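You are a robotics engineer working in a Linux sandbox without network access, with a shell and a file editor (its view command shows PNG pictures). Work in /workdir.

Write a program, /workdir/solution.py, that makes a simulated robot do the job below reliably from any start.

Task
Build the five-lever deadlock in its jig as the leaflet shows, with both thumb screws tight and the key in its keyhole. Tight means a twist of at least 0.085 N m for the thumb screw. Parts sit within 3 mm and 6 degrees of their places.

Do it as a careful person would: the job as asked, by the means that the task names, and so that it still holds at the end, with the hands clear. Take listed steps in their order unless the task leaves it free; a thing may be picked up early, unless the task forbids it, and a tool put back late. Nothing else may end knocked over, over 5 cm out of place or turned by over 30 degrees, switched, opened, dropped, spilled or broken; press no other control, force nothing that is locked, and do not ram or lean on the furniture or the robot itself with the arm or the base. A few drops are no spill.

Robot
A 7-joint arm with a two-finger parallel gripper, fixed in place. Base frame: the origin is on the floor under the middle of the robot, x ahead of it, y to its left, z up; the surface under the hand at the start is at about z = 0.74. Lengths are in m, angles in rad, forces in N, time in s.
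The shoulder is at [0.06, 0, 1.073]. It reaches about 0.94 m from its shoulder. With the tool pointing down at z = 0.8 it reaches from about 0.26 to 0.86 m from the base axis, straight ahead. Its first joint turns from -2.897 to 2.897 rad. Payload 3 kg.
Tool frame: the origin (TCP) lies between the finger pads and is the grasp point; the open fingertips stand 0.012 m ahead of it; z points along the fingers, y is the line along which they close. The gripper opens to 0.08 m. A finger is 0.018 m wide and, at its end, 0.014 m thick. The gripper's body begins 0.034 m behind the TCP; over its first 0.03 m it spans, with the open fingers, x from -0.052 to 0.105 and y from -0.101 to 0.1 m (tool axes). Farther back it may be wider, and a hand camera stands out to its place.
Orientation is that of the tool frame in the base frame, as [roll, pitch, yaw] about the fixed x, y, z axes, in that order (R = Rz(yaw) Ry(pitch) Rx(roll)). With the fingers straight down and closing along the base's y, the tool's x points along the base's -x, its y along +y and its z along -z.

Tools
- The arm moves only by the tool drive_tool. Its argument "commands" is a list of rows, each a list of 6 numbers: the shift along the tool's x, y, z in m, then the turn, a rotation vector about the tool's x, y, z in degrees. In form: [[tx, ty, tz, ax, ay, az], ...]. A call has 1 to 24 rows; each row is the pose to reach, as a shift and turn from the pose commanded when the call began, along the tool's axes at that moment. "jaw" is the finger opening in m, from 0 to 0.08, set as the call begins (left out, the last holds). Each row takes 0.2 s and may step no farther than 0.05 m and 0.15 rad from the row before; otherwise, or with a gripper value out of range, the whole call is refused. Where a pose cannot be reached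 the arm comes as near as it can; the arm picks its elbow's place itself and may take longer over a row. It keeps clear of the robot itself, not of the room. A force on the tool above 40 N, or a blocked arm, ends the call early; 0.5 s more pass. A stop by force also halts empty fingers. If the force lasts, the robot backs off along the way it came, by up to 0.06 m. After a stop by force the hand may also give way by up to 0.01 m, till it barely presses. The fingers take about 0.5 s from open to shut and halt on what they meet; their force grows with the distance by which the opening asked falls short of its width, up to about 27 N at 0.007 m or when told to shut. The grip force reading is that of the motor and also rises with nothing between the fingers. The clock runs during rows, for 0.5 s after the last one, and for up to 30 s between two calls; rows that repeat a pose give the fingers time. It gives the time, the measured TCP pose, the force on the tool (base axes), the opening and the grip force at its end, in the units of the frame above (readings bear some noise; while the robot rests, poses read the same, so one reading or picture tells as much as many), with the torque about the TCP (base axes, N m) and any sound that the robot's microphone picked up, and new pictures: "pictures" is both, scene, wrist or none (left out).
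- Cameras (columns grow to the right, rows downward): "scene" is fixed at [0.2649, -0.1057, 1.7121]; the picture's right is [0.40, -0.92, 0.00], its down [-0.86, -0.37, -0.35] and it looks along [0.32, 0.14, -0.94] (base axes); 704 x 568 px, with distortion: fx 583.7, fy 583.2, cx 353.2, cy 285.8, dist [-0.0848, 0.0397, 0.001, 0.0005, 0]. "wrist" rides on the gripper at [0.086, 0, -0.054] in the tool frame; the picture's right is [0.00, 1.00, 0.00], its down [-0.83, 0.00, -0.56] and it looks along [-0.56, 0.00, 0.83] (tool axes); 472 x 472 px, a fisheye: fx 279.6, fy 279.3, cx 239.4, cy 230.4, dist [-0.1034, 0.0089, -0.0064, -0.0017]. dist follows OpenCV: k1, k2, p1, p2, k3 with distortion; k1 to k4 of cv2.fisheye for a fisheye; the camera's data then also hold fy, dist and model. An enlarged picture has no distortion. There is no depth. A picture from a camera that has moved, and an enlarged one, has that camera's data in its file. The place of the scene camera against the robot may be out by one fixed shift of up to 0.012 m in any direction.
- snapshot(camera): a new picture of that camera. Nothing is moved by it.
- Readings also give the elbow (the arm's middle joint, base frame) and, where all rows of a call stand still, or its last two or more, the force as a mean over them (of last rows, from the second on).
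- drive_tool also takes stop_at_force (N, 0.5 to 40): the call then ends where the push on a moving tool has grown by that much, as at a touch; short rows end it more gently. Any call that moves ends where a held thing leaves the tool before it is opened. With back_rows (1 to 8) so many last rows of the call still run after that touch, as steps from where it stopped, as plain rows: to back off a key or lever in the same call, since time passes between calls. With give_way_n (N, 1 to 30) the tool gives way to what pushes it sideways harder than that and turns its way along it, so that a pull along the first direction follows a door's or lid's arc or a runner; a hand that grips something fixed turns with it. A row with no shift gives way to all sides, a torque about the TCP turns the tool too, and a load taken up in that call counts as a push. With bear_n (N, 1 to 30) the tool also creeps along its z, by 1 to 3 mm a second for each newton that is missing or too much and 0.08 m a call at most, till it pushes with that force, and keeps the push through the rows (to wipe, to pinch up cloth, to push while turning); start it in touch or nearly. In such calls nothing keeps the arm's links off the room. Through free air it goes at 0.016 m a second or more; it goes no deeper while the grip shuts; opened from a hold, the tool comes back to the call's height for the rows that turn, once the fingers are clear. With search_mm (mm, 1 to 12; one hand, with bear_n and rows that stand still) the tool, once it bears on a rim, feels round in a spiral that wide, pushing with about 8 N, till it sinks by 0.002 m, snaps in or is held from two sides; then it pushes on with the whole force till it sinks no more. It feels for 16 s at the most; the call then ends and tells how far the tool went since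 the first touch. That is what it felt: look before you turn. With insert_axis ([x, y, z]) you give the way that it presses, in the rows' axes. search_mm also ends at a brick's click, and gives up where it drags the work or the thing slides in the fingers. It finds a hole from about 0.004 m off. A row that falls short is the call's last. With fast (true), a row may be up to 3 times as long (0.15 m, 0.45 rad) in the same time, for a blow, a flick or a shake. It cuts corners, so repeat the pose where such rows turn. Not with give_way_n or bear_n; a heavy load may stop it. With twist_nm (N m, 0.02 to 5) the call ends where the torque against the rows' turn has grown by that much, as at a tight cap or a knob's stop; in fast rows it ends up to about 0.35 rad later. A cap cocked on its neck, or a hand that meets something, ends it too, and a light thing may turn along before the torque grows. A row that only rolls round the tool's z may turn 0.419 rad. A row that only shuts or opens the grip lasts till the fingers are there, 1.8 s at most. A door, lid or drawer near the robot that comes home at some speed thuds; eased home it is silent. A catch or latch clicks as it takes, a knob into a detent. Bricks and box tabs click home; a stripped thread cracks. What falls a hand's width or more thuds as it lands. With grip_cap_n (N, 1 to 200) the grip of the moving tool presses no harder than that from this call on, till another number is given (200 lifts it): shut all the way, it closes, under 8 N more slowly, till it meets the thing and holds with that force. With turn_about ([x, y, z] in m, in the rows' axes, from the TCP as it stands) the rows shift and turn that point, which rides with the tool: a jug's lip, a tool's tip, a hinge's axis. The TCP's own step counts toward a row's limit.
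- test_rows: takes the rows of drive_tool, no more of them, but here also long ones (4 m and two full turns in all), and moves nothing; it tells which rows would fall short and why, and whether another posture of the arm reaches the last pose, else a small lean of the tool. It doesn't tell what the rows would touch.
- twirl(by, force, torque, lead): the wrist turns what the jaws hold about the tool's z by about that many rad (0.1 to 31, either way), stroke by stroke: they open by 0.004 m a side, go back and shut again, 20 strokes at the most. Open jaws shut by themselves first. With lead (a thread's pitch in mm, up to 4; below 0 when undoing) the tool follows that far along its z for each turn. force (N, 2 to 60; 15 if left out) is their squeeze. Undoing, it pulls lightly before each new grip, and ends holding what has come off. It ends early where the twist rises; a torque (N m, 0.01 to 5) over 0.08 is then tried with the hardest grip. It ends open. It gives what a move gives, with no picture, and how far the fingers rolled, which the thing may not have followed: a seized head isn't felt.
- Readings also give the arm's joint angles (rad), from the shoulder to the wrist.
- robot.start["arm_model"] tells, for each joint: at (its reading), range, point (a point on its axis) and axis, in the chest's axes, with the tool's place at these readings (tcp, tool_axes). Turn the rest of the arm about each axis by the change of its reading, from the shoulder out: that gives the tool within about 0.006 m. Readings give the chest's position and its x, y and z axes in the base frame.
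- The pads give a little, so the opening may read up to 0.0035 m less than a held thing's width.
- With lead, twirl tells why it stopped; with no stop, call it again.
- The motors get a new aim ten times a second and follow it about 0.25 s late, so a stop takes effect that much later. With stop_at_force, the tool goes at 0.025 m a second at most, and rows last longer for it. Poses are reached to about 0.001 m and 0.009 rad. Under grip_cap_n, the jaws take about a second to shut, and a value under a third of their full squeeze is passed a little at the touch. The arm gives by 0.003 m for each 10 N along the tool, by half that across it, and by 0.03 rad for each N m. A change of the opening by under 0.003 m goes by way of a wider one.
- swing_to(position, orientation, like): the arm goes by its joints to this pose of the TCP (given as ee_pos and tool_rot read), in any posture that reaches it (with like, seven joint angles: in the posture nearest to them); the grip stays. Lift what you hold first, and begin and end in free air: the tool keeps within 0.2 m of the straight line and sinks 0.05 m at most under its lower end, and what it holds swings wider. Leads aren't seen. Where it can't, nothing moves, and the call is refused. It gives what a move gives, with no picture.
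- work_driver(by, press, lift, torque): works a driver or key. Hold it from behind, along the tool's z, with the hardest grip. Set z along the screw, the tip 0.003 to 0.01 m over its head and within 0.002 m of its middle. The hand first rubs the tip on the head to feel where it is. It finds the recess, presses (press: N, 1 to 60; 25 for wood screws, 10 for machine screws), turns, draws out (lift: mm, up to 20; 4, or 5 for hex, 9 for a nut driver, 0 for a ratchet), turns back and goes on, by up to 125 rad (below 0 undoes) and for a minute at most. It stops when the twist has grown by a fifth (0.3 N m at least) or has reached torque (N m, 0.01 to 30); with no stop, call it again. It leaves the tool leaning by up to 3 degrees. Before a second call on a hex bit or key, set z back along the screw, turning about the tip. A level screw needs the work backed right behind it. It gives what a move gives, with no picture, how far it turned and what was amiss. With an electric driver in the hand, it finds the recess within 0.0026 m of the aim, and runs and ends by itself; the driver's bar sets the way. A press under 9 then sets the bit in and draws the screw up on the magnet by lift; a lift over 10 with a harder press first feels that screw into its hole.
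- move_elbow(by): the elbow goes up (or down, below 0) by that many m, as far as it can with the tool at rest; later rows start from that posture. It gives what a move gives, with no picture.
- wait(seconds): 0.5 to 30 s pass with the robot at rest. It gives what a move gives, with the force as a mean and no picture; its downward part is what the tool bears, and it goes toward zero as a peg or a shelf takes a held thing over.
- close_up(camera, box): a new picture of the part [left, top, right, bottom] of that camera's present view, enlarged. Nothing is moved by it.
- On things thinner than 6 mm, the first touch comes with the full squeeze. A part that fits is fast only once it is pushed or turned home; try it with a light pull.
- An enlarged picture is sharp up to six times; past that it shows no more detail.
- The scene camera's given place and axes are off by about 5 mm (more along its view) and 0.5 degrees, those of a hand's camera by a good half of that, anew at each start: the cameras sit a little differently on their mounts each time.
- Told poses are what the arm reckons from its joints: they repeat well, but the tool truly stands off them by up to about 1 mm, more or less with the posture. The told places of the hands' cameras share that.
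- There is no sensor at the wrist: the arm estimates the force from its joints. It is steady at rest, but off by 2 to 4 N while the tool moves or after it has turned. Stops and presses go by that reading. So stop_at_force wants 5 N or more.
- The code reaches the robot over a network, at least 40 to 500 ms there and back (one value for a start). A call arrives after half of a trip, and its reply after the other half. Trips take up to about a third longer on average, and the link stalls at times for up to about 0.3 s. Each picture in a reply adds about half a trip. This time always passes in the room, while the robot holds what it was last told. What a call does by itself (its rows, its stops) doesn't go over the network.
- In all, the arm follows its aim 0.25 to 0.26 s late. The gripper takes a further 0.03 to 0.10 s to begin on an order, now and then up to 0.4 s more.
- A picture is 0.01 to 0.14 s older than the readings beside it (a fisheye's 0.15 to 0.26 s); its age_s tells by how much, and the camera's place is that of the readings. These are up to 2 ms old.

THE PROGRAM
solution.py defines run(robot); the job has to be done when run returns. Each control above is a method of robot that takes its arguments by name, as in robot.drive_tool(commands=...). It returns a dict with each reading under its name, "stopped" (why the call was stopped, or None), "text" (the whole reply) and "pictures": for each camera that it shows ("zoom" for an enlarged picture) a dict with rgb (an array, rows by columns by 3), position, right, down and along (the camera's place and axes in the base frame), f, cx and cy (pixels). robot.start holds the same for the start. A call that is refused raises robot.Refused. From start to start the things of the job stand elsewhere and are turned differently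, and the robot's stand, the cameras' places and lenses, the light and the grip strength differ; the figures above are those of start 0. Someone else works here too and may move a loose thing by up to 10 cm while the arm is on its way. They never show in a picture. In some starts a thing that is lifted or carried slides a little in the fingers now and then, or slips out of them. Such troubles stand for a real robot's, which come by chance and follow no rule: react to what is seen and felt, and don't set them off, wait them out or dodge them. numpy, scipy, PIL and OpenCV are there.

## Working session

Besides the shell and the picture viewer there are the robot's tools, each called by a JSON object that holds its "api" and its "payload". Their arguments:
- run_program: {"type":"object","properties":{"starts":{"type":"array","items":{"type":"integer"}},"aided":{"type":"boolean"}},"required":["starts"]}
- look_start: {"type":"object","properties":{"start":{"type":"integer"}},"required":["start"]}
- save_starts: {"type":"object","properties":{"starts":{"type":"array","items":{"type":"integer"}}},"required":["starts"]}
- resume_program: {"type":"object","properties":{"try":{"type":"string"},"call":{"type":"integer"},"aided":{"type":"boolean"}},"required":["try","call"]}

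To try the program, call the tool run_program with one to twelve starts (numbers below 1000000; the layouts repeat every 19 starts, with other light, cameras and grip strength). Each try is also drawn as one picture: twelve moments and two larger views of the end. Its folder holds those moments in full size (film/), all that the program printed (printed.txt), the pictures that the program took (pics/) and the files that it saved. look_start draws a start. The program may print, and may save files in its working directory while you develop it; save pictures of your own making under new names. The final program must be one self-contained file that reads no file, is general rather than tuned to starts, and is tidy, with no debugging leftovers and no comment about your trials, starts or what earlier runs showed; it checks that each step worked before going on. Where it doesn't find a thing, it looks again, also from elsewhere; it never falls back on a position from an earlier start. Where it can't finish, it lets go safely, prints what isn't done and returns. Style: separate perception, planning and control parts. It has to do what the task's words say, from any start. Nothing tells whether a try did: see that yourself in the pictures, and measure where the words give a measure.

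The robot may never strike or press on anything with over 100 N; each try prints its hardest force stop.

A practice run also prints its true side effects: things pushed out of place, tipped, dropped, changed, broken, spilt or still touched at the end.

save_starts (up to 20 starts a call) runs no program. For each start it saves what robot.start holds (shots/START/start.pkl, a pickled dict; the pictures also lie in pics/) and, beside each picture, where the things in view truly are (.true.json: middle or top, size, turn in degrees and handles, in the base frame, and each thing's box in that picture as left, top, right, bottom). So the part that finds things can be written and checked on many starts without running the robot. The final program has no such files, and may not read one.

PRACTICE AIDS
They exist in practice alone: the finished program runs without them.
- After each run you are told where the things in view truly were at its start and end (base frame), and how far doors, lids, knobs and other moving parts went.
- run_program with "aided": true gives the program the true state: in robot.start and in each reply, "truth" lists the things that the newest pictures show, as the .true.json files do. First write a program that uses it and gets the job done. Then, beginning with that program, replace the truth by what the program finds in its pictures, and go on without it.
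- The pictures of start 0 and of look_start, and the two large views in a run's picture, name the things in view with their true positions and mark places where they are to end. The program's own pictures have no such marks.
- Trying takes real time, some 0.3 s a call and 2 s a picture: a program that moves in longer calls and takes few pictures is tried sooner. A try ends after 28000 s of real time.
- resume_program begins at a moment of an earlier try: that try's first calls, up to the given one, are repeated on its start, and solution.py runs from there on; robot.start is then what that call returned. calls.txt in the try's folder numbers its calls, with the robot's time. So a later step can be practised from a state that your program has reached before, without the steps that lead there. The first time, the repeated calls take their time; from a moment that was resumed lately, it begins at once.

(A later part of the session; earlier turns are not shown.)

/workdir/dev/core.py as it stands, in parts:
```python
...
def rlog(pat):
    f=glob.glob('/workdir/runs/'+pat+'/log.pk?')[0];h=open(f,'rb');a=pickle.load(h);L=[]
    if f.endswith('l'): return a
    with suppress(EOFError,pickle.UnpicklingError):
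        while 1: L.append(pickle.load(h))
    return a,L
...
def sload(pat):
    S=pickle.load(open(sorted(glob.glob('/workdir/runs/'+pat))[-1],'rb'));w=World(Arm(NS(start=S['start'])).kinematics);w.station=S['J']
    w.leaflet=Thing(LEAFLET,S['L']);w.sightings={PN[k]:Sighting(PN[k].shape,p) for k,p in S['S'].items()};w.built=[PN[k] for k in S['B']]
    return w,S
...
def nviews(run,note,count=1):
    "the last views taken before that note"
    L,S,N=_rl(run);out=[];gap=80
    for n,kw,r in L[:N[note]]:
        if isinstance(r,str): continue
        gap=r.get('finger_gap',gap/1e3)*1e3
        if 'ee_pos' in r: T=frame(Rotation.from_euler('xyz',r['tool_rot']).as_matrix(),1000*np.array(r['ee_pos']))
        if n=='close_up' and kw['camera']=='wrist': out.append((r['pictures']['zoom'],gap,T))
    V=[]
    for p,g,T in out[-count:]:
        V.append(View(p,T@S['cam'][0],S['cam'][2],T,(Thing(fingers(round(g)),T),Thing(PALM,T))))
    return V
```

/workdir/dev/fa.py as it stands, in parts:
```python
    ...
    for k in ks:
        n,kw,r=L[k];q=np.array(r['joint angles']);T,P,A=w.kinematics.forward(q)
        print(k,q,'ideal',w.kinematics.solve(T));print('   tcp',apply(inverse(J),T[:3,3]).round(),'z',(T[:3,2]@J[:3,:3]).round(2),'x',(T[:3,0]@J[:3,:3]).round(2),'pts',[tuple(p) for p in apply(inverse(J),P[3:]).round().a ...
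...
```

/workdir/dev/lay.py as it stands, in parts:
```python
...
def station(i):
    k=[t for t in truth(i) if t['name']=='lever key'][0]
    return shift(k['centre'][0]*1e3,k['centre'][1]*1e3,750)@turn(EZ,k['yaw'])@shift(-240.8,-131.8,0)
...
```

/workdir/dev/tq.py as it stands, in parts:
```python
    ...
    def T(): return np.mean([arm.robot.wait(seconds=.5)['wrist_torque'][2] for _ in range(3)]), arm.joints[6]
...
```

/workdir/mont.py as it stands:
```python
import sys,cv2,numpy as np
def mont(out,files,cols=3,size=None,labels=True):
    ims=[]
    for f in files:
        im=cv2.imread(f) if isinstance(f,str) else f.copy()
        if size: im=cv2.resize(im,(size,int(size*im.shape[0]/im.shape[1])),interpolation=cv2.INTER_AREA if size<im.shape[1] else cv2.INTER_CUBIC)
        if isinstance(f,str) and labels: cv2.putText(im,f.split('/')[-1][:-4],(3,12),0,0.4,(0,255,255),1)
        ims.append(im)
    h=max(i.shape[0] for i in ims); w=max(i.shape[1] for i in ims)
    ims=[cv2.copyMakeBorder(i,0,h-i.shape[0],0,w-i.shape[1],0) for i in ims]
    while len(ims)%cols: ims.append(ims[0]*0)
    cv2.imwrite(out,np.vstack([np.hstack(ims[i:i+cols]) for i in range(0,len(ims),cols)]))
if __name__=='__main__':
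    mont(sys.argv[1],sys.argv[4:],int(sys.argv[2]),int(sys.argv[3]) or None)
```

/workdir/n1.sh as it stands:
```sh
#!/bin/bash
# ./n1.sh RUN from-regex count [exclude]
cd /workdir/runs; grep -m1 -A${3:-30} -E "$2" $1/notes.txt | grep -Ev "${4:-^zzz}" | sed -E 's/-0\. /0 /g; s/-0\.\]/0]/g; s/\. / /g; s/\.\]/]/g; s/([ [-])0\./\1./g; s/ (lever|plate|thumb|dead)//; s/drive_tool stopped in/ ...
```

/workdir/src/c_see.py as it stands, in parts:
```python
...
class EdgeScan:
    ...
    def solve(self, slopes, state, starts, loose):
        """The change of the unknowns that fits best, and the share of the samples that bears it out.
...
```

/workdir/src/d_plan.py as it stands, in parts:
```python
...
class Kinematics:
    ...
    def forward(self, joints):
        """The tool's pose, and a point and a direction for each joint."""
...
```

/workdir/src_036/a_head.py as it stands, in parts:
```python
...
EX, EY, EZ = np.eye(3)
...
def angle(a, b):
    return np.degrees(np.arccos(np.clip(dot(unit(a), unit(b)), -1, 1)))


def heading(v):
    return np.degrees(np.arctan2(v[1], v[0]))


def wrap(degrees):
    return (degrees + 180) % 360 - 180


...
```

View /workdir/runs/037_start114/film.png

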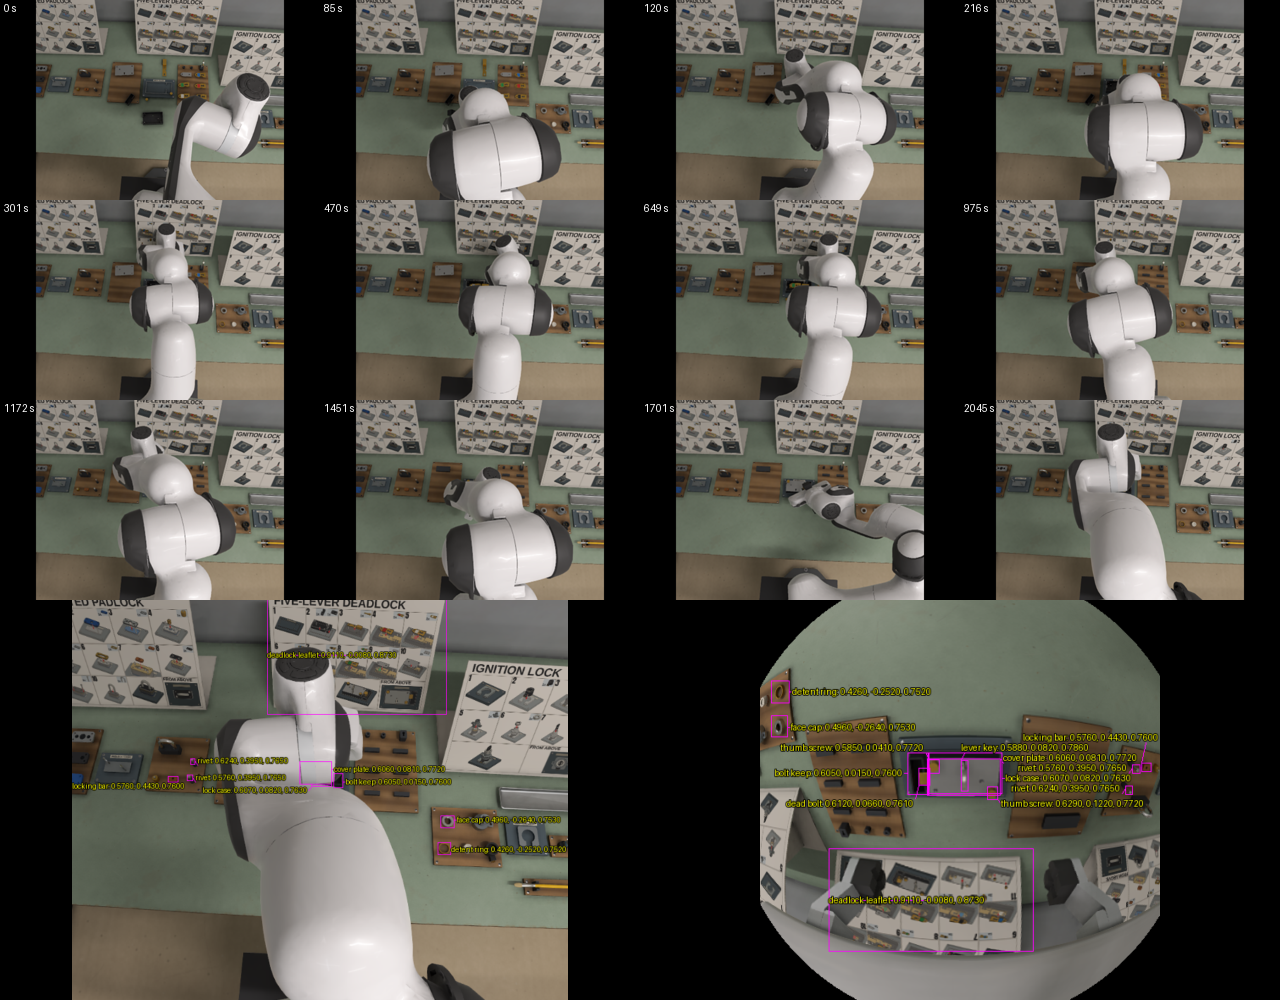

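```bash
cd /workdir/dev && cat > scan.py <<'X'
from core import *
import re
from multiprocessing import Pool
def one(d):
    run=d.split('/')[-2]
    try: st,L=rlog(run);w,S=sload(run+'/s[01]*pkl')
    except Exception as e: return run,None,None
    odd=Counter();rows=[]
    for k,(n,kw,r) in enumerate(L):
        if isinstance(r,str) or 'joint angles' not in r: continue
        for l in r['text'].splitlines():
            if l.split(':')[0] not in r and n!='close_up': odd[re.sub(r'[-\d.]+','#',l)[:70]]+=1
        q=np.array(r['joint angles']);T,P,A=w.kinematics.forward(q)
        t=angle(T[:3,2],-EZ)
        if t>30 and n!='close_up':
            bz=w.station[2,3]-10;qi=w.kinematics.solve(T)
            low=lambda P,A:min(P[5][2]-58,(P[5]+85*A[5])[2]-47)-bz
            rows.append((k,t,low(P,A),low(*w.kinematics.forward(qi)[1:]) if qi is not None else np.nan,T[2,3]-bz+207*np.cos(np.radians(t))-122*np.sin(np.radians(t))-47,q[2],q[4],qi[4] if qi is not None else np.nan,wrap(heading(T[:3,2])-heading(T[:3,3]))))
    return run,odd,np.array(rows)
R=Pool(3).map(one,sorted(glob.glob('/workdir/runs/'+sys.argv[1]+'/log.pk2')),1)
pickle.dump(R,open('scan.pkl','wb'))
tot={}
for run,odd,rows in R:
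    for k in odd or (): tot.setdefault(k,[]).append(run.replace('_start',':'))
for k,v in tot.items(): print(k,'|',len(v),' '.join(v[-6:]))
np.set_printoptions(precision=1)
for run,odd,rows in R:
    if rows is not None and len(rows) and rows[:,4].min()<25: print(run,rows[rows[:,2].argmin()],rows[rows[:,4].argmin()][1:])
X
nproc; free -g | head -2; time python scan.py '0[23]*'
```

```text
2
               total        used        free      shared  buff/cache   available
Mem:               3           0           3           0           0           3
034_start76 [973.   58.6  27.5 164.8   7.4  -1.    2.3  -2.2 -35.8] [  55.1  121.8  151.3   -1.5   -0.6   -0.2   -0.6 -127.1]
034_start77 [885.   55.6  90.5 121.7  20.8  -0.8  -0.2  -1.  -88.1] [ 57.5 114.  115.8  12.2  -0.1  -0.9  -1.  -88.3]
034_start78 [458.   30.6 104.4 144.2  89.7  -0.7  -0.3  -1.4 -46.3] [ 49.3 118.1 127.5  14.8  -0.4  -1.   -1.2 -74.3]
034_start82 [514.   48.4 152.1 157.7  20.   -0.7  -1.3  -1.5 -68. ] [ 48.9 156.1 157.7  19.   -0.2  -1.3  -1.4 -75.2]
034_start83 [278.   48.  168.1 164.3  27.7  -0.4   0.9   0.6 119.6] [ 60.9 168.5 166.6  -3.6  -0.1  -2.5  -2.5 -25.3]
035_start78 [  57.    77.2   56.4   96.4  -72.9   -0.7   -0.2   -0.7 -121.9] [  77.8   64.8   97.   -75.2   -0.6   -0.4   -0.8 -106.3]
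036_start103 [760.   56.3  80.3 105.6  16.   -0.8  -0.2  -1.  -86.8] [ 74.8 122.4 115.2 -64.7  -0.2  -2.4  -2.5 -22.3]
037_start114 [821.   71.2  -0.9 156.9 -26.4  -1.    0.5  -2.2 -34.6] [ 71.2  -0.9 156.9 -26.4  -1.    0.5  -2.2 -34.6]
037_start130 [872.   70.9  -1.4 137.4 -34.3  -1.1   0.3  -2.2 -34.1] [ 70.5  11.6 127.2 -45.3  -1.1   0.1  -2.2 -34.6]
real	0m4.058s
user	0m4.068s
sys	0m2.633s
```

```bash
cd /workdir/dev && sed -i "s/if l.split(':')\[0\] not in r and n!='close_up': odd\[re.sub(r'\[-\\\\d.\]+','#',l)\[:70\]\]+=1/odd[re.sub(r'[-\\\\d.]+','#',l.split(':')[0])[:70]]+=1/" scan.py && grep -n "odd\[" scan.py; python scan.py '0[23]*' | grep '|' ; ls ../runs/*/log.pk2 | wc -l; python - <<'X'
from core import *
st,L=rlog('037_start114');print(L[821][2]['text'][330:])
X
```

```text
12:            odd[re.sub(r'[-\d.]+','#',l.split(':')[0])[:70]]+=1
time | 28 037:120 037:123 037:124 037:126 037:129 037:130
ee_pos | 28 037:120 037:123 037:124 037:126 037:129 037:130
tool_rot | 28 037:120 037:123 037:124 037:126 037:129 037:130
contact_force | 28 037:120 037:123 037:124 037:126 037:129 037:130
wrist_torque | 28 037:120 037:123 037:124 037:126 037:129 037:130
finger_gap | 28 037:120 037:123 037:124 037:126 037:129 037:130
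grip_force | 28 037:120 037:123 037:124 037:126 037:129 037:130
joint angles | 28 037:120 037:123 037:124 037:126 037:129 037:130
elbow | 28 037:120 037:123 037:124 037:126 037:129 037:130
joints allow a turn about the tool's z of | 28 037:120 037:123 037:124 037:126 037:129 037:130
chest position | 28 037:120 037:123 037:124 037:126 037:129 037:130
chest axes | 28 037:120 037:123 037:124 037:126 037:129 037:130
mean force | 28 037:120 037:123 037:124 037:126 037:129 037:130
stops so far | 8 034:79 034:82 035:78 036:100 037:114 037:130
stopped in row # | 14 036:103 036:112 036:97 036:99 037:114 037:130
fingers rolled | 22 037:120 037:123 037:124 037:126 037:129 037:130
strokes | 22 037:120 037:123 037:124 037:126 037:129 037:130
stopped | 22 037:120 037:123 037:124 037:126 037:129 037:130
the forearm leant on something, up to # N | 2 037:114 037:130
hardest press of base, trunk or arm so far | 1 037:114
28
 about the tool's z of: [4.363, -2.618]
the forearm leant on something, up to 37 N
chest position: [-0.0002, -0.0001, 1.0731]
chest axes: [[1.0, 0.0, 0.0002], [0.0, 1.0, 0.0], [-0.0002, 0.0, 1.0]]
hardest press of base, trunk or arm so far: 62 N
stops so far: 4, the hardest at 40 N
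stopped in row 10: the arm was blocked (forearm on something outside); the commanded pose is now the measured one
```

```bash
cd /workdir; grep -n "screw 2" runs/037_start115/notes.txt | head -3 | cut -c1-80; ./n1.sh 037_start115 "seat thumb screw 1" 75 "gripped|above"
```

```text
14:14 c32 survey thumb screw 2 e0.79 f0.89 [230.9 242. -12.3] y-3.4 t2.0
180:180 c670 inspect thumb screw 2 e0.78 f1.00 [228.4 240.7 -11.9] y51.2 t1.0
181:181 c670 PLAN thumb screw 2 to [40. -20. 12.] p2 cost13 o14 f0.0 t20/20 y22/
179 c668 seat screw 1 e0.68 f0.90 d[.1 -.1 -.5][0 0 2.5]
180 c670 inspect screw 2 e0.78 f1.00 [228.4 240.7 -11.9] y51.2 t1.0
181 c670 PLAN screw 2 to [40 -20 12] p2 cost13 o14 f0.0 t20/20 y22/30
182 c673 hover screw 2 e0.68 f1.00 d[-2.5 1.6 .8][.1 0 .2]
183 c673 MISHAP the screw 2 is no longer where it was
184 c677 inspect screw 2 e0.80 f1.00 [228.6 240.6 -11.7] y52.8 t1.0
185 c677 PLAN push screw 2 [233 249 31] to [218 191 25] t28 y42
186 c708 inspect screw 2 e0.78 f0.98 [228.2 237.5 -3.3] y-16.8 t91.4
187 c708 PLAN push screw 2 [229 232 25] to [214 174 19] t28 y42
188 c740 inspect screw 2 e0.00 f0.00 [186.2 -654 -751.3] y45.3 t0.0
189 c745 around screw 2 e0.72 f0.79 [231.3 235.2 -2.6] y-25.6 t91.7
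190 c749 inspect screw 2 e0.68 f0.94 [230.1 236 -3.4] y-25.4 t90.4
191 c749 PLAN push screw 2 [230 231 25] to [214 173 19] t28 y42
192 c779 inspect screw 2 e0.00 f0.00 [186.2 -654 -751.3] y45.3 t0.0
193 c784 around screw 2 e0.70 f0.82 [236.3 233 -2.4] y-35.5 t91.2
194 c789 inspect screw 2 e0.72 f0.92 [235.3 233.6 -3.3] y-35.3 t90.8
195 c789 PLAN push screw 2 [234 234 22] to [218 176 16] t15 y42
196 c814 inspect screw 2 e0.77 f0.97 [217.3 208.3 11.1] y38.3 t179.5
197 c814 PLAN screw 2 to [200 -140 11] p4 cost11 o9 f0.0 t15/15 y51/11
198 c817 hover screw 2 e0.75 f1.00 d[-.8 .4 .3][.1 0 .2]
201 c831 in hand screw 2 e0.73 f0.99 d[0 .2 0][.1 .1 -.1]
202 c847 inspect screw 2 e0.69 f0.96 [200.3 -140.1 9.8] y47.3 t179.6
203 c847 PLAN screw 2 to [185 -140 4] p4 cost18 o14 f4.4 t25/44 y29/-88
204 c849 hover screw 2 e0.73 f0.98 d[-.5 .2 .2][.3 0 .6]
207 c863 in hand screw 2 e0.63 f0.93 d[-.3 .6 -.3][0 .4 0]
208 c883 inspect screw 2 e0.76 f0.94 [188.3 -141.4 -4] y-87.9 t90.4
209 c883 PLAN screw 2 to [40 -20 12] p3 cost35 o14 f7.6 t45/45 y92/170
210 c885 hover screw 2 e0.63 f0.95 d[.1 -.3 0][.4 0 -.3]
213 c899 in hand screw 2 e0.63 f0.93 d[-.1 .3 0][0 -.3 0]
214 c902 in hand screw 2 e0.56 f0.83 d[.1 .5 0][.1 .1 -.1]
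215 c903 base e0.56 f0.71 d[1.6 -1.3 -1.3][.1 0 .2]
217 c913 down 7.9 True err[-.3 .2 11.4][.2 .3 0] F[4 4.8 9.1] gap 12.5
218 c915 in hand screw 2 e0.56 f0.87 d[0 0 -.1][-.1 .1 0]
219 c917 in hand screw 2 e0.57 f0.83 d[.1 0 0][-.1 .3 .1]
220 c918 base e0.55 f0.71 d[1.8 -.9 -1.2][.1 -.1 .3]
222 c929 down 8.8 True err[.4 .6 11.7][.1 .2 -.1] F[3.7 4.3 13] gap 12.5
223 c931 in hand screw 2 e0.59 f0.91 d[-.1 0 0][-.1 -.2 0]
224 c933 in hand screw 2 e0.56 f0.82 d[.1 0 -.1][0 .4 0]
225 c934 base e0.55 f0.70 d[2 -1.8 -1.6][.1 -.1 .2]
227 c944 down 8.8 True err[0 .5 11.5][0 -.1 .1] F[2.8 5.7 11.8] gap 12.5
228 c946 in hand screw 2 e0.62 f0.91 d[-.1 0 .1][0 -.5 0]
229 c948 in hand screw 2 e0.55 f0.83 d[.1 0 -.1][0 .4 0]
230 c949 base e0.55 f0.72 d[2.2 -1.6 -1.8][0 -.1 .2]
232 c958 down 8.8 True err[-.1 .1 11.6][.3 .1 .1] F[.2 4.6 12.8] gap 12.5
233 c960 in hand screw 2 e0.63 f0.87 d[-1.5 0 .6][-.2 -5.5 .2]
234 c962 in hand screw 2 e0.57 f0.80 d[-.3 0 0][-.1 -1 .1]
235 c963 base e0.56 f0.75 d[1.7 -2 -1.4][.1 -.1 .2]
237 c968 down 5.0 True err[.1 .2 11.8][-.1 -.1 .2] F[3.9 .8 10.2] gap 12.5
238 c970 in hand screw 2 e0.54 f0.82 d[0 .1 0][-.2 -.1 .1]
239 c972 in hand screw 2 e0.56 f0.80 d[-.1 0 0][-.1 -.4 .1]
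240 c973 base e0.57 f0.70 d[1.1 .8 -.7][.4 0 .6]
242 c983 down 4.6 True err[0 .8 11.8][.1 0 0] F[4.2 1.9 11.5] gap 12.5
243 c985 in hand screw 2 e0.59 f0.81 d[-1.6 0 .6][-.2 -4.2 .1]
244 c987 in hand screw 2 e0.56 f0.81 d[-.1 -.1 0][0 -.2 0]
245 c987 MISHAP the screw 2 does not go in
246 c1003 inspect screw 2 e0.81 f0.96 [188.5 -142 -3.9] y-88.1 t90.4
247 c1003 PLAN screw 2 to [40 -20 12] p3 cost43 o14 f7.6 t45/45 y92/170
248 c1006 hover screw 2 e0.63 f0.95 d[0 -.3 0][.4 0 -.4]
251 c1021 in hand screw 2 e0.63 f0.93 d[-.1 -.1 -.1][0 -.2 0]
252 c1024 in hand screw 2 e0.61 f0.83 d[-2.2 .4 .8][-.3 -7 .2]
253 c1025 base e0.54 f0.69 d[1.5 -.8 -1][.1 0 .3]
```

```bash
cd /workdir && cat src/c_see.py | sed -n 1,250p
```

```text
# =============================================================================
# Perception
# =============================================================================


def ramp(value, zero, one):
    return np.clip((value - zero) / (one - zero), 0, 1)


def sample(image, pixels):
    """The image read between its pixels; pixels has two axes before the last."""
    pixels = pixels.astype("f4")
    return cv2.remap(image, pixels[..., 0], pixels[..., 1], cv2.INTER_LINEAR, borderMode=cv2.BORDER_REPLICATE)


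def camera_pose(picture):
    axes = np.column_stack([picture["right"], picture["down"], picture["along"]])
    return frame(Rotation.from_matrix(axes).as_matrix(), 1000 * np.asarray(picture["position"]))


# Colours as multiples of the bench's: ranges of log(red / green), log(blue / green) and brightness.
COLOURS = {
    "bench": [((-0.04, 0.04), (-0.05, 0.05), (0.2, 9))],
    "wood": [((0.25, 0.45), (-0.36, -0.08), (0.2, 1.6))],
    "slate": [((-0.08, 0.045), (0.1, 0.27), (0.3, 1.4))],
    "brass": [((0.05, 0.7), (-9, -0.39), (0.15, 9)), ((0.05, 0.29), (-9, -0.04), (1.45, 9))],
    "steel": [((0.05, 0.18), (0.03, 0.19), (0.62, 9))],
    "paper": [((0.06, 0.2), (0.0, 0.19), (0.62, 9))],
    "chrome": [((0.04, 0.29), (-0.23, 0.14), (0.3, 9)), ((-0.01, 0.1), (-0.15, -0.04), (0.3, 0.9))],
    "white": [((0.06, 0.2), (0.0, 0.17), (0.95, 9))],
    "black": [((0.04, 0.22), (0.02, 0.25), (-1, 0.8)), ((-0.2, 0.22), (-0.12, 0.3), (-1, 0.3))],
    "red": [((0.65, 9), (-0.25, 0.3), (0.3, 9))],
    "green": [((-9, -0.2), (-0.7, -0.1), (0.3, 9))],
    "blue": [((-9, -0.2), (0.3, 9), (0.3, 9))],
}


def likeness(material, colour):
    """How much a colour, given as a multiple of the bench's, looks like the material (0 to 1)."""
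    red, green, blue = np.moveaxis(np.log(colour + 0.05), -1, 0)
    measures = (red - green, 0.03), (blue - green, 0.04), (colour.max(-1), 0.1)
    return np.max([np.min([ramp(np.minimum(value - low, high - value), -soft, soft)
                           for (value, soft), (low, high) in zip(measures, ranges)], axis=0)
                   for ranges in COLOURS[material]], axis=0)


def bench_colour(rgb):
    """The commonest green of a wide picture."""
    pixels = cv2.blur(np.asarray(rgb, "f4"), (5, 5))[::4, ::4].reshape(-1, 3) + 1
    tint = np.log(pixels[:, [0, 2]] / pixels[:, 1:2])
    green = tint.sum(1) <= min(-0.12, np.percentile(tint.sum(1), 50))
    if green.sum() < 50:
        return np.median(pixels, axis=0)
    counts, *bounds = np.histogram2d(*tint[green].T, 60, [(-0.7, 0.5)] * 2)
    peak = np.unravel_index(cv2.GaussianBlur(counts, (3, 3), 0).argmax(), counts.shape)
    mode = [bound[k] + 0.01 for bound, k in zip(bounds, peak)]
    return np.median(pixels[np.abs(tint - mode).max(1) < 0.04], axis=0)


class View:
    """An undistorted picture, where its camera and the tool stood, and the parts of the hand that were in the way."""

    def __init__(self, picture, pose, bench_colour=1.0, tool=None, hand=()):
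        self.rgb = cv2.GaussianBlur(np.asarray(picture["rgb"], "f4"), (0, 0), 0.8)
        self.focus, self.centre = picture["f"], np.array([picture["cx"], picture["cy"]]) - 0.5
        self.pose, self.bench_colour, self.tool, self.hand = pose, bench_colour, tool, hand

    @property
    def eye(self):
        return self.pose[:3, 3]

    @cached_property
    def colour(self):
        return (self.rgb / self.bench_colour).astype("f4")

    @cached_property
    def gradient(self):
        """Colour slopes along columns and rows, in multiples of what grain alone gives."""
        slopes = [cv2.Sobel(self.rgb, cv2.CV_32F, dx, 1 - dx, scale=1 / 8) for dx in (1, 0)]
        grain = np.percentile(np.linalg.norm(slopes[0][::3, ::3], axis=2), 35)
        floor = 0.25 + 1.6 * grain + 0.004 * self.rgb.mean(2, keepdims=True)
        return [(slope / floor).astype("f4") for slope in slopes]

    def project(self, points):
        local = apply(inverse(self.pose), points)
        return local[..., :2] / np.maximum(local[..., 2:], 1) * self.focus + self.centre

    def scale(self, points):
        """Pixels per mm at these points."""
        return self.focus / np.maximum(dot(points - self.eye, self.pose[:3, 2]), 1)

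    def border(self, pixels):
        """How far inside the picture these pixels are."""
        return np.minimum(pixels, np.array(self.rgb.shape[1::-1]) - 1 - pixels).min(-1)

    def without(self, things):
        """The picture's colours with the hand and these things painted over in the bench's colour."""
        colour = self.colour.copy()
        for thing in (*things, *self.hand):
            for prism in thing.shape.prisms:
                corners = np.clip(self.project(apply(thing.pose, prism.corners)), -2e4, 2e4)
                cv2.fillConvexPoly(colour, cv2.convexHull(corners.astype(np.int32)), (1, 1, 1))
        return colour

    def shows(self, points, others=()):
        """Which points are in the picture and hidden neither by the hand nor by the other things."""
        shown = self.border(self.project(points)) > 2
        for thing, margin in [*zip(self.hand, [1.0] * len(self.hand)), *zip(others, [0.0] * len(others))]:
            if shown.any():
                ahead = points[shown] + (0 if margin else 3) * unit(self.eye - points[shown])
                shown[shown] = ~thing.hides(ahead, self.eye, margin)
        return shown

    def agreement(self, materials, pixels):
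        """The likeness of each row of pixels to the material of that row."""
        colours = sample(self.colour, pixels)
        result = np.zeros(pixels.shape[:2])
        for material in set(materials):
            result[materials == material] = likeness(material, colours[materials == material])
        return result


class EdgeScan:
    """The picture edges found on short lines across the edges of a thing, up to reach mm to each side."""

    BINS = 81
    CAMERA_PLAY = 0.3

    def __init__(self, thing, views, others, reach, most):
        self.offsets = np.linspace(-reach, reach, self.BINS)
        self.views = views
        scans = [self._scan(thing, view, others, most) for view in views]
        self.sight = np.concatenate([np.full(len(scan[0]), k) for k, scan in enumerate(scans)])
        self.point, self.across, self.blur, self.nearest, self.weight = map(np.concatenate, zip(*scans))

    def __len__(self):
        return len(self.point)

    def _scan(self, thing, view, others, most):
        edges = thing.shape.edges_seen_from(apply(inverse(thing.pose), view.eye), most)
        edges = edges[view.shows(apply(thing.pose, edges.lifted), others)].thinned(most)
        point = apply(thing.pose, edges.point)
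        if not len(point):
            return point, point, np.zeros(0), np.zeros((0, self.BINS)), np.zeros((0, self.BINS))
        tangent, way = edges.tangent @ thing.pose[:3, :3].T, edges.way @ thing.pose[:3, :3].T
        across = unit(np.cross(tangent, point - view.eye))
        across *= np.where(dot(across, way) > 0, -1, 1)[:, None]
        line = view.project(point[:, None] + self.offsets[:, None] * across[:, None])
        along = unit(view.project(point + 0.05 * tangent) - view.project(point))[:, None]
        normal = along[..., ::-1] * (1, -1)
        normal *= np.sign(dot(normal, line[:, -1:] - line[:, :1]))[..., None]
        dx, dy = (sum(sample(slope, line + k * along) for k in (-1.5, 0, 1.5)) / 3 for slope in view.gradient)
        steep, askew = (np.linalg.norm(dx * d[..., :1] + dy * d[..., 1:], axis=2) for d in (normal, along))
        strength = np.maximum(steep - 1.5 * askew, 0) ** 2
        weight = 0.8 * strength / (1 + strength) + 0.2 * strength / (25 + strength)
        weight *= 0.35 + 0.65 * view.agreement(edges.material, line - 2.2 * normal)
        return point, across, np.maximum(0.25, 0.9 / view.scale(point)), *self._nearest_peaks(steep, weight)

    def _nearest_peaks(self, steep, weight):
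        before, after = np.roll(steep, 1, 1), np.roll(steep, -1, 1)
        peak = (steep > before) & (steep >= after) & (weight > 0.2)
        peak[:, [0, -1]] = False
        fraction = np.clip(0.5 * (before - after) / np.minimum(before - 2 * steep + after, -1e-6), -1, 1)
        place = self.offsets + fraction * (self.offsets[1] - self.offsets[0])
        bins = np.arange(self.BINS)
        left = np.maximum.accumulate(np.where(peak, bins, -1000), 1)
        right = np.minimum.accumulate(np.where(peak, bins, 1000)[:, ::-1], 1)[:, ::-1]
        chosen = np.clip(np.where(bins - left <= right - bins, left, right), 0, self.BINS - 1)
        return np.take_along_axis(place, chosen, 1), np.take_along_axis(weight * peak, chosen, 1)

    def slopes(self, anchor):
        """How far each sample moves across its edge for shifts and turns along the anchor's axes."""
        across = self.across @ anchor[:3, :3]
        return np.c_[across, np.cross(apply(inverse(anchor), self.point), across)]

    def camera_slopes(self):
        """The same for shifts and turns of each view's camera."""
        return [-self.slopes(view.pose) * (self.sight == k)[:, None] for k, view in enumerate(self.views)]

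    def misses(self, moves):
        """For samples moved that far: the way to the nearest picture edge, and that edge's weight."""
        bins = (moves - self.offsets[0]) / (self.offsets[1] - self.offsets[0]) + 0.5
        cells = np.clip(bins, 0, self.BINS - 1).astype(int) + self.BINS * np.arange(len(self))
        return self.nearest.ravel()[cells] - moves, self.weight.ravel()[cells]

    def support(self, moves):
        miss, weight = self.misses(moves)
        return weight * np.exp(-0.5 * (miss / np.maximum(self.blur, self.offsets[-1] / 10)) ** 2)

    def solve(self, slopes, state, starts, loose):
        """The change of the unknowns that fits best, and the share of the samples that bears it out.

        The unknowns are counted in standard deviations and now stand at state. The cameras of the
        first loose views may stand a little off their told places.
        """
        reach, unknowns = self.offsets[-1], len(state)
        slopes = np.hstack([slopes, *[self.CAMERA_PLAY * s[:, :2] for s in self.camera_slopes()[:loose]]])
        state = np.r_[state, np.zeros(2 * loose)]
        spread = np.minimum(1, 0.3 * reach / np.maximum(np.sqrt((slopes ** 2).mean(0)), 1e-9))
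        change = np.random.default_rng(0).normal(size=(starts, len(state))) * spread
        change[0] = 0
        for share in np.geomspace(0.3, 0.06, 7):
            moves = change @ slopes.T
            miss, weight = self.misses(moves)
            tolerance = np.maximum(self.blur, share * reach)
            weight = weight / (1 + (miss / tolerance) ** 2) ** 2 * 150 / (len(self) * tolerance ** 2)
            normal = (weight[:, None] * slopes.T) @ slopes + np.eye(len(state))
            change = np.linalg.solve(normal, ((weight * (miss + moves)) @ slopes - state)[..., None])[..., 0]
        support = self.support(change @ slopes.T).mean(1)
        best = np.argmax(support - 0.003 * ((state + change) ** 2).sum(1))
        return change[best, :unknowns], support[best]


def slack(shifts, turns):
    """Standard deviations of a pose, from three in mm and three in degrees."""
    return np.r_[shifts, np.radians(turns)]


def moved(pose, anchor, step):
    """The pose after a step along and about the anchor's axes."""
    return anchor @ nudged(np.eye(4), step) @ inverse(anchor) @ pose


@dataclass(eq=False, frozen=True)
class Sighting(Thing):
    """A fitted pose, with the shares of the shape's edges and faces that the pictures bear out."""

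    edges: float = 0.0
    faces: float = 0.0

    @property
    def quality(self):
        return self.edges * ramp(self.faces, 0.1, 0.7)

    def levelled(self):
        pose = shift(*self.middle) @ swing(self.pose[:3, 2], EZ) @ shift(*-self.middle) @ self.pose
        return Sighting(self.shape, pose, self.edges, self.faces)


def face_agreement(thing, views, others):
    """The share of the visible faces that has the right colour, for the material that does worst."""
    materials, values = [], []
    for view in views:
        skin = thing.shape.skin_seen_from(apply(inverse(thing.pose), view.eye), 150)
        skin = skin[view.shows(apply(thing.pose, skin.point), others)]
        if len(skin):
            materials += list(skin.material)
            values += list(view.agreement(skin.material, view.project(apply(thing.pose, skin.point))[:, None])[:, 0])
```

```bash
cd /workdir && cat src/c_see.py | sed -n 251,480p; python mont.py pics/a.png 3 430 runs/037_start115/n182_0.jpg runs/037_start115/n214_0.jpg runs/037_start115/n215_0.jpg runs/037_start115/n218_0.jpg runs/037_start115/n223_0.jpg runs/037_start114/n217_0.jpg
```

```text
    materials, values = np.array(materials), np.array(values)
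    return min((values[materials == m].mean() for m in set(materials) if np.mean(materials == m) > 0.1), default=0.0)


def fit(shape, pose, views, others, deviation, reach, anchor=None):
    """The pose near the given one at which the shape's edges lie on those of the pictures."""
    anchor = shift(*apply(pose, shape.middle)) if anchor is None else anchor
    state, thing = np.zeros(6), Thing(shape, pose)
    loose = len(views) if np.ptp([view.eye for view in views], axis=0).max() > 1 else 0
    for length, starts in ((reach, 48), (max(reach / 2, 1.5), 16), (1.5, 4)):
        scan = EdgeScan(thing, views, others, length, 220)
        if len(scan) < 25:
            return Sighting(shape, pose)
        slopes = scan.slopes(anchor @ shift(*(state * deviation)[:3])) * deviation
        change, support = scan.solve(slopes, state, starts, loose)
        state += change
        thing = Thing(shape, moved(pose, anchor, state * deviation))
    return Sighting(shape, thing.pose, support, face_agreement(thing, views, others))


def best_of(sightings):
    return max(sightings, key=lambda sighting: sighting.quality, default=None)


def find_pads(views):
    """How far the open pads are seen to stand off the tool frame; None if they cannot be made out."""
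    tool = views[0].tool
    found = best_of(fit(OPEN_PADS, tool @ shift(x, y), views, (), slack((4, 4, 4), (0.1, 0.1, 0.1)), 5, tool)
                    for x, y in product((0, -6, 6), (0, -3, 3, -6, 6)))
    return (inverse(tool) @ found.pose)[:3, 3] if found.quality > 0.45 else None


def find_jig(view, rough):
    """The jig's pose, from one that may be out by some centimetres."""
    starts = [rough @ shift(x, y) for x, y in product((0, -11, 11, -22, 22), repeat=2)]
    return best_of(fit(JIG, start, [view], (), slack((6, 6, 2), (0.01, 0.01, 2)), 10) for start in starts).pose


def calibrate(jig_pose, views):
    """Fits the jig together with the correction that the hand camera's pose needs in all these views."""
    deviation = np.r_[slack((6, 6, 4), (0.1, 0.1, 2)), slack((2.5, 2.5, 5), (0.3, 0.3, 0.3))]
    state, jig, cameras = np.zeros(12), Thing(JIG, jig_pose), [view.pose for view in views]
    for reach, starts in ((9, 200), (6, 100), (3, 40), (1.5, 10), (1.5, 1)):
        scan = EdgeScan(jig, views, (), reach, 250)
        slopes = np.c_[scan.slopes(jig.pose), sum(scan.camera_slopes())] * deviation
        change, support = scan.solve(slopes, state, starts, 0)
        state += change
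        jig = Thing(JIG, moved(jig_pose, jig_pose, (state * deviation)[:6]))
        correction = nudged(np.eye(4), (state * deviation)[6:])
        for view, camera in zip(views, cameras):
            view.pose = camera @ correction
    return Sighting(JIG, jig.pose, support, face_agreement(jig, views, ())), correction


def shade(jig, views):
    """How much brighter than usual things look against this bench, judged by the jig's plate."""
    plate = apply(jig.pose, JIG.skin.point[(JIG.skin.material == "slate") & (JIG.skin.normal[:, 2] > 0.9)])
    return np.median([sample(view.colour, view.project(plate)[:, None]).max(-1) for view in views]) / 0.77


class Chart:
    """What some views show of a level rectangle, as if seen from straight above."""

    def __init__(self, views, plane, half_size, ignored=()):
        self.views, self.plane, self.half_size = views, plane, np.array(half_size, float)
        self.pictures = [view.without(ignored) for view in views]

    def colours(self, height, pitch):
        x, y = np.meshgrid(*[np.arange(-half, half, pitch) for half in self.half_size])
        points = apply(self.plane, np.stack([x, y, np.full_like(x, height)], -1))
        colours, best = np.ones(points.shape, "f4"), np.zeros(x.shape)
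        for view, picture in zip(self.views, self.pictures):
            pixels = view.project(points)
            border = view.border(pixels)
            better = border > best
            colours[better], best[better] = sample(picture, pixels)[better], border[better]
        return colours

    def views_of(self, point, radius):
        """The view that shows this place best, and the next one if it shows enough of it."""
        margins = {view: view.border(view.project(point)) / view.scale(point) for view in self.views}
        best, *others = sorted(margins, key=margins.get, reverse=True)
        return [best] + [view for view in others if margins[view] > 0.7 * radius][:2]

    def guesses(self, shape, attitude, yaws, count):
        """The poses in this attitude at which the shape's colours are met best."""
        pitch = np.clip(shape.radius / 24, 1.3, 6)
        skin = shape.skin_seen_from(1e4 * attitude[2, :3], 4000)
        points = apply(attitude, skin.point - shape.middle)
        lift = -apply(attitude, shape.corners - shape.middle)[:, 2].min()
        colours = self.colours(lift + points[:, 2].mean(), pitch)
        names, counts = np.unique(skin.material, return_counts=True)
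        maps = {names[k]: likeness(names[k], colours).astype("f4")
                for k in np.argsort(-counts) if counts[k] > 0.1 * len(skin)}
        scores = np.array([self._match(maps, skin.material, apply(turn(EZ, yaw), points) / pitch) for yaw in yaws])
        poses = []
        while len(poses) < count and scores.max() > 0.2:
            k, row, column = np.unravel_index(scores.argmax(), scores.shape)
            place = np.array([column, row]) * pitch - self.half_size
            poses.append(self.plane @ shift(*place, lift) @ turn(EZ, yaws[k]) @ attitude @ shift(*-shape.middle))
            scores[abs(wrap(yaws - yaws[k])) < 50, max(row - 9, 0):row + 10, max(column - 9, 0):column + 10] = 0
        return poses

    @staticmethod
    def _match(maps, materials, cells):
        """For each place: how well every material is met, while the main one ends at the outline."""
        half = int(np.abs(cells[:, :2]).max()) + 7
        columns, rows = np.round(cells[:, :2] + half).astype(int).T
        kernels = {name: np.zeros((2 * half + 1,) * 2, "f4") for name in maps}
        for name, kernel in kernels.items():
            np.add.at(kernel, (rows[materials == name], columns[materials == name]), 1 / np.sum(materials == name))
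        gap = cv2.distanceTransform((sum(kernels.values()) == 0).astype(np.uint8), cv2.DIST_L2, 3)
        ring = (gap > 2.5) & (gap < 5.5)
        kernels[next(iter(maps))] -= 0.7 * ring / ring.sum()
        return np.min([cv2.filter2D(maps[name], -1, kernels[name], borderType=cv2.BORDER_CONSTANT)
                       for name in maps], axis=0)


def find_station(view):
    """The pose of the work station, by the jig between its two trays; None if it is not in the picture."""
    chart = Chart([view], shift(300, 0, BENCH_HEIGHT), (800, 1100))
    guesses = chart.guesses(STATION, np.eye(4), np.arange(0, 360, 5), 2)
    found = best_of(fit(STATION, pose, [view], (), slack((12, 12, 0.1), (0.01, 0.01, 3)), 25) for pose in guesses)
    return found.pose if found and found.quality > 0.25 else None


def find_leaflet(views, station):
    """The leaflet stands somewhere behind the jig; it is found by the lower margin of its sheet."""
    chart = Chart(views, station @ shift(0, 230, BENCH_TOP), (480, 130))
    margin = Shape(block(-210, 210, 0, 20, 0, 1, "paper"), block(-210, 210, -15, 0, 0, 1, "bench"), spacing=2)
    guesses = chart.guesses(margin, np.eye(4), np.arange(-20, 21, 2), 2)
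    found = max((fit(LEAFLET, pose, views, (), slack((15, 6, 0.1), (0.01, 0.01, 2)), 20) for pose in guesses),
                key=lambda sighting: sighting.edges, default=None)
    return found if found and found.edges > 0.3 else None


def along_ray(shape, pose, views, others):
    """The pose, slid along the first view's line of sight to where the other views agree with it best."""
    ray = unit(views[0].eye - apply(pose, shape.middle))
    slides = np.arange(-36, 37, 6)
    scores = np.array([face_agreement(Thing(shape, shift(*slide * ray) @ pose), views[1:], others) for slide in slides])
    best = np.flatnonzero(scores >= scores.max() - 0.05)
    return shift(*slides[best[len(best) // 2]] * ray) @ pose


def above_ground(thing, others, view):
    """Falls from 1 to 0 as the thing lies deeper in the furniture than the view's uncertainty can explain."""
    depth = -min(other.clearance(thing, 0) for other in others if other.shape in FURNITURE)
    doubt = (np.linalg.norm(view.eye - thing.middle) / 175) ** 2
    return ramp(depth, 5.5 * doubt, 2 * doubt)


def overlap(a, b):
    """Whether the first thing's middle lies within or under the second."""
    middle = np.maximum(apply(inverse(b.pose), a.middle), (-np.inf, -np.inf, b.shape.middle[2]))
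    return np.linalg.norm(a.middle - b.middle) < 12 or near_box(middle[None], b.shape.corners, -3)[0]


def search(part, chart, others, hints=(), tumbled=False):
    """The most credible sighting, from the hinted poses and those that the chart suggests."""
    shape, loose = part.shape, slack((5, 5, 8), (7, 7, 8))
    rivals = [other for other in others if any({shape, other.shape} <= group for group in LOOKALIKES)]
    covers = [other for other in others if hints or other.shape not in FURNITURE]

    def views_of(pose):
        return chart.views_of(apply(pose, shape.middle), shape.radius)

    @lru_cache(maxsize=None)
    def claim(rival):
        return fit(rival.shape, rival.pose, views_of(rival.pose), (), loose, 7).quality

    @lru_cache(maxsize=None)
    def credit(sighting):
        if sighting.quality < 0.1 or any(overlap(sighting, r) and claim(r) > sighting.quality for r in rivals):
            return 0
        borne = any(other.clearance(sighting, 5) < 5 for other in others)
        return sighting.quality * (above_ground(sighting, others, views_of(sighting.pose)[0]) if borne else 0.3)

    def variants(pose):
        for axis, degrees in product((EX, EY, EZ), (22, -22, 45, -45, 90, -90, 180)):
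            start = pose @ shift(*shape.middle) @ turn(axis, degrees) @ shift(*-shape.middle)
            yield fit(shape, start, views_of(pose), covers, loose, 7)

    def suggestions(attitude):
        yaws = np.arange(0, 360, 360 if part.round and abs(attitude[2, 2]) > 0.99 else 12)
        for pose in chart.guesses(shape, attitude, yaws, 3):
            views = views_of(pose)
            sighting = fit(shape, pose, views[:1], covers if len(views) == 1 else (), loose, 7)
            if len(views) == 1:
                yield sighting
            elif sighting.quality > 0.2:
                for start in (sighting.pose, along_ray(shape, sighting.pose, views, ())):
                    yield fit(shape, start, views, covers, loose, 7)

    found = [Sighting(shape, np.eye(4)), *[fit(shape, pose, views_of(pose), others, loose, 7) for pose in hints]]
    for attitudes in (part.attitudes, part.tumbles)[:1 + tumbled]:
        found += [sighting for attitude in attitudes for sighting in suggestions(attitude)]
        if max(map(credit, found)) > 0.55:
            break
    best, last = max(found, key=credit), 0.15
    while (hints or tumbled) and last + 0.03 < credit(best) < 0.55:
        best, last = max([best, *variants(best.pose)], key=credit), credit(best)
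    return best


def find_in_hand(held, view, others):
    """The held thing as the view shows it, in the tool frame.

    It can only slide and turn in the plane of the pads. One view tells little of a move along
    its line of sight, so that is believed only if the edges have also moved across the line.
    """
    pose, pads = view.tool @ held.pose, view.tool @ shift(z=FINGERTIP - 2)
    sight = pads @ swing(EZ, apply(inverse(pads), view.eye) * (-1, 0, -1))
    snug = slack((2, 0.7, 1.5), (0.7, 4, 0.7))
    points = held.shape.edges_seen_from(apply(inverse(pose), view.eye), 100).point

    def credit(sighting):
        across, _, along = abs(apply(inverse(sight) @ (sighting.pose - pose), points)).mean(0)
        return sighting.edges - 0.08 * max(along - 2 * across, 0) - 0.005 * across

    found = [fit(held.shape, pose, [view], others, slack((0.7, 0.7, 0.05), (0.5, 1.2, 0.7)), 2, sight),
             fit(held.shape, pose, [view], others, snug, 4, pads)]
    if max(map(credit, found)) < 0.5:
        starts = [pads @ shift(x) @ turn(EY, pitch) @ inverse(pads) @ pose
                  for x, pitch in product((0, -6, 6), (0, -10, 10, -24, 24))]
        found += [fit(held.shape, start, [view], others, 2 * snug, 6, pads) for start in starts]
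    best = max(found, key=credit)
    return Sighting(held.shape, inverse(view.tool) @ best.pose, best.edges, best.faces)
```

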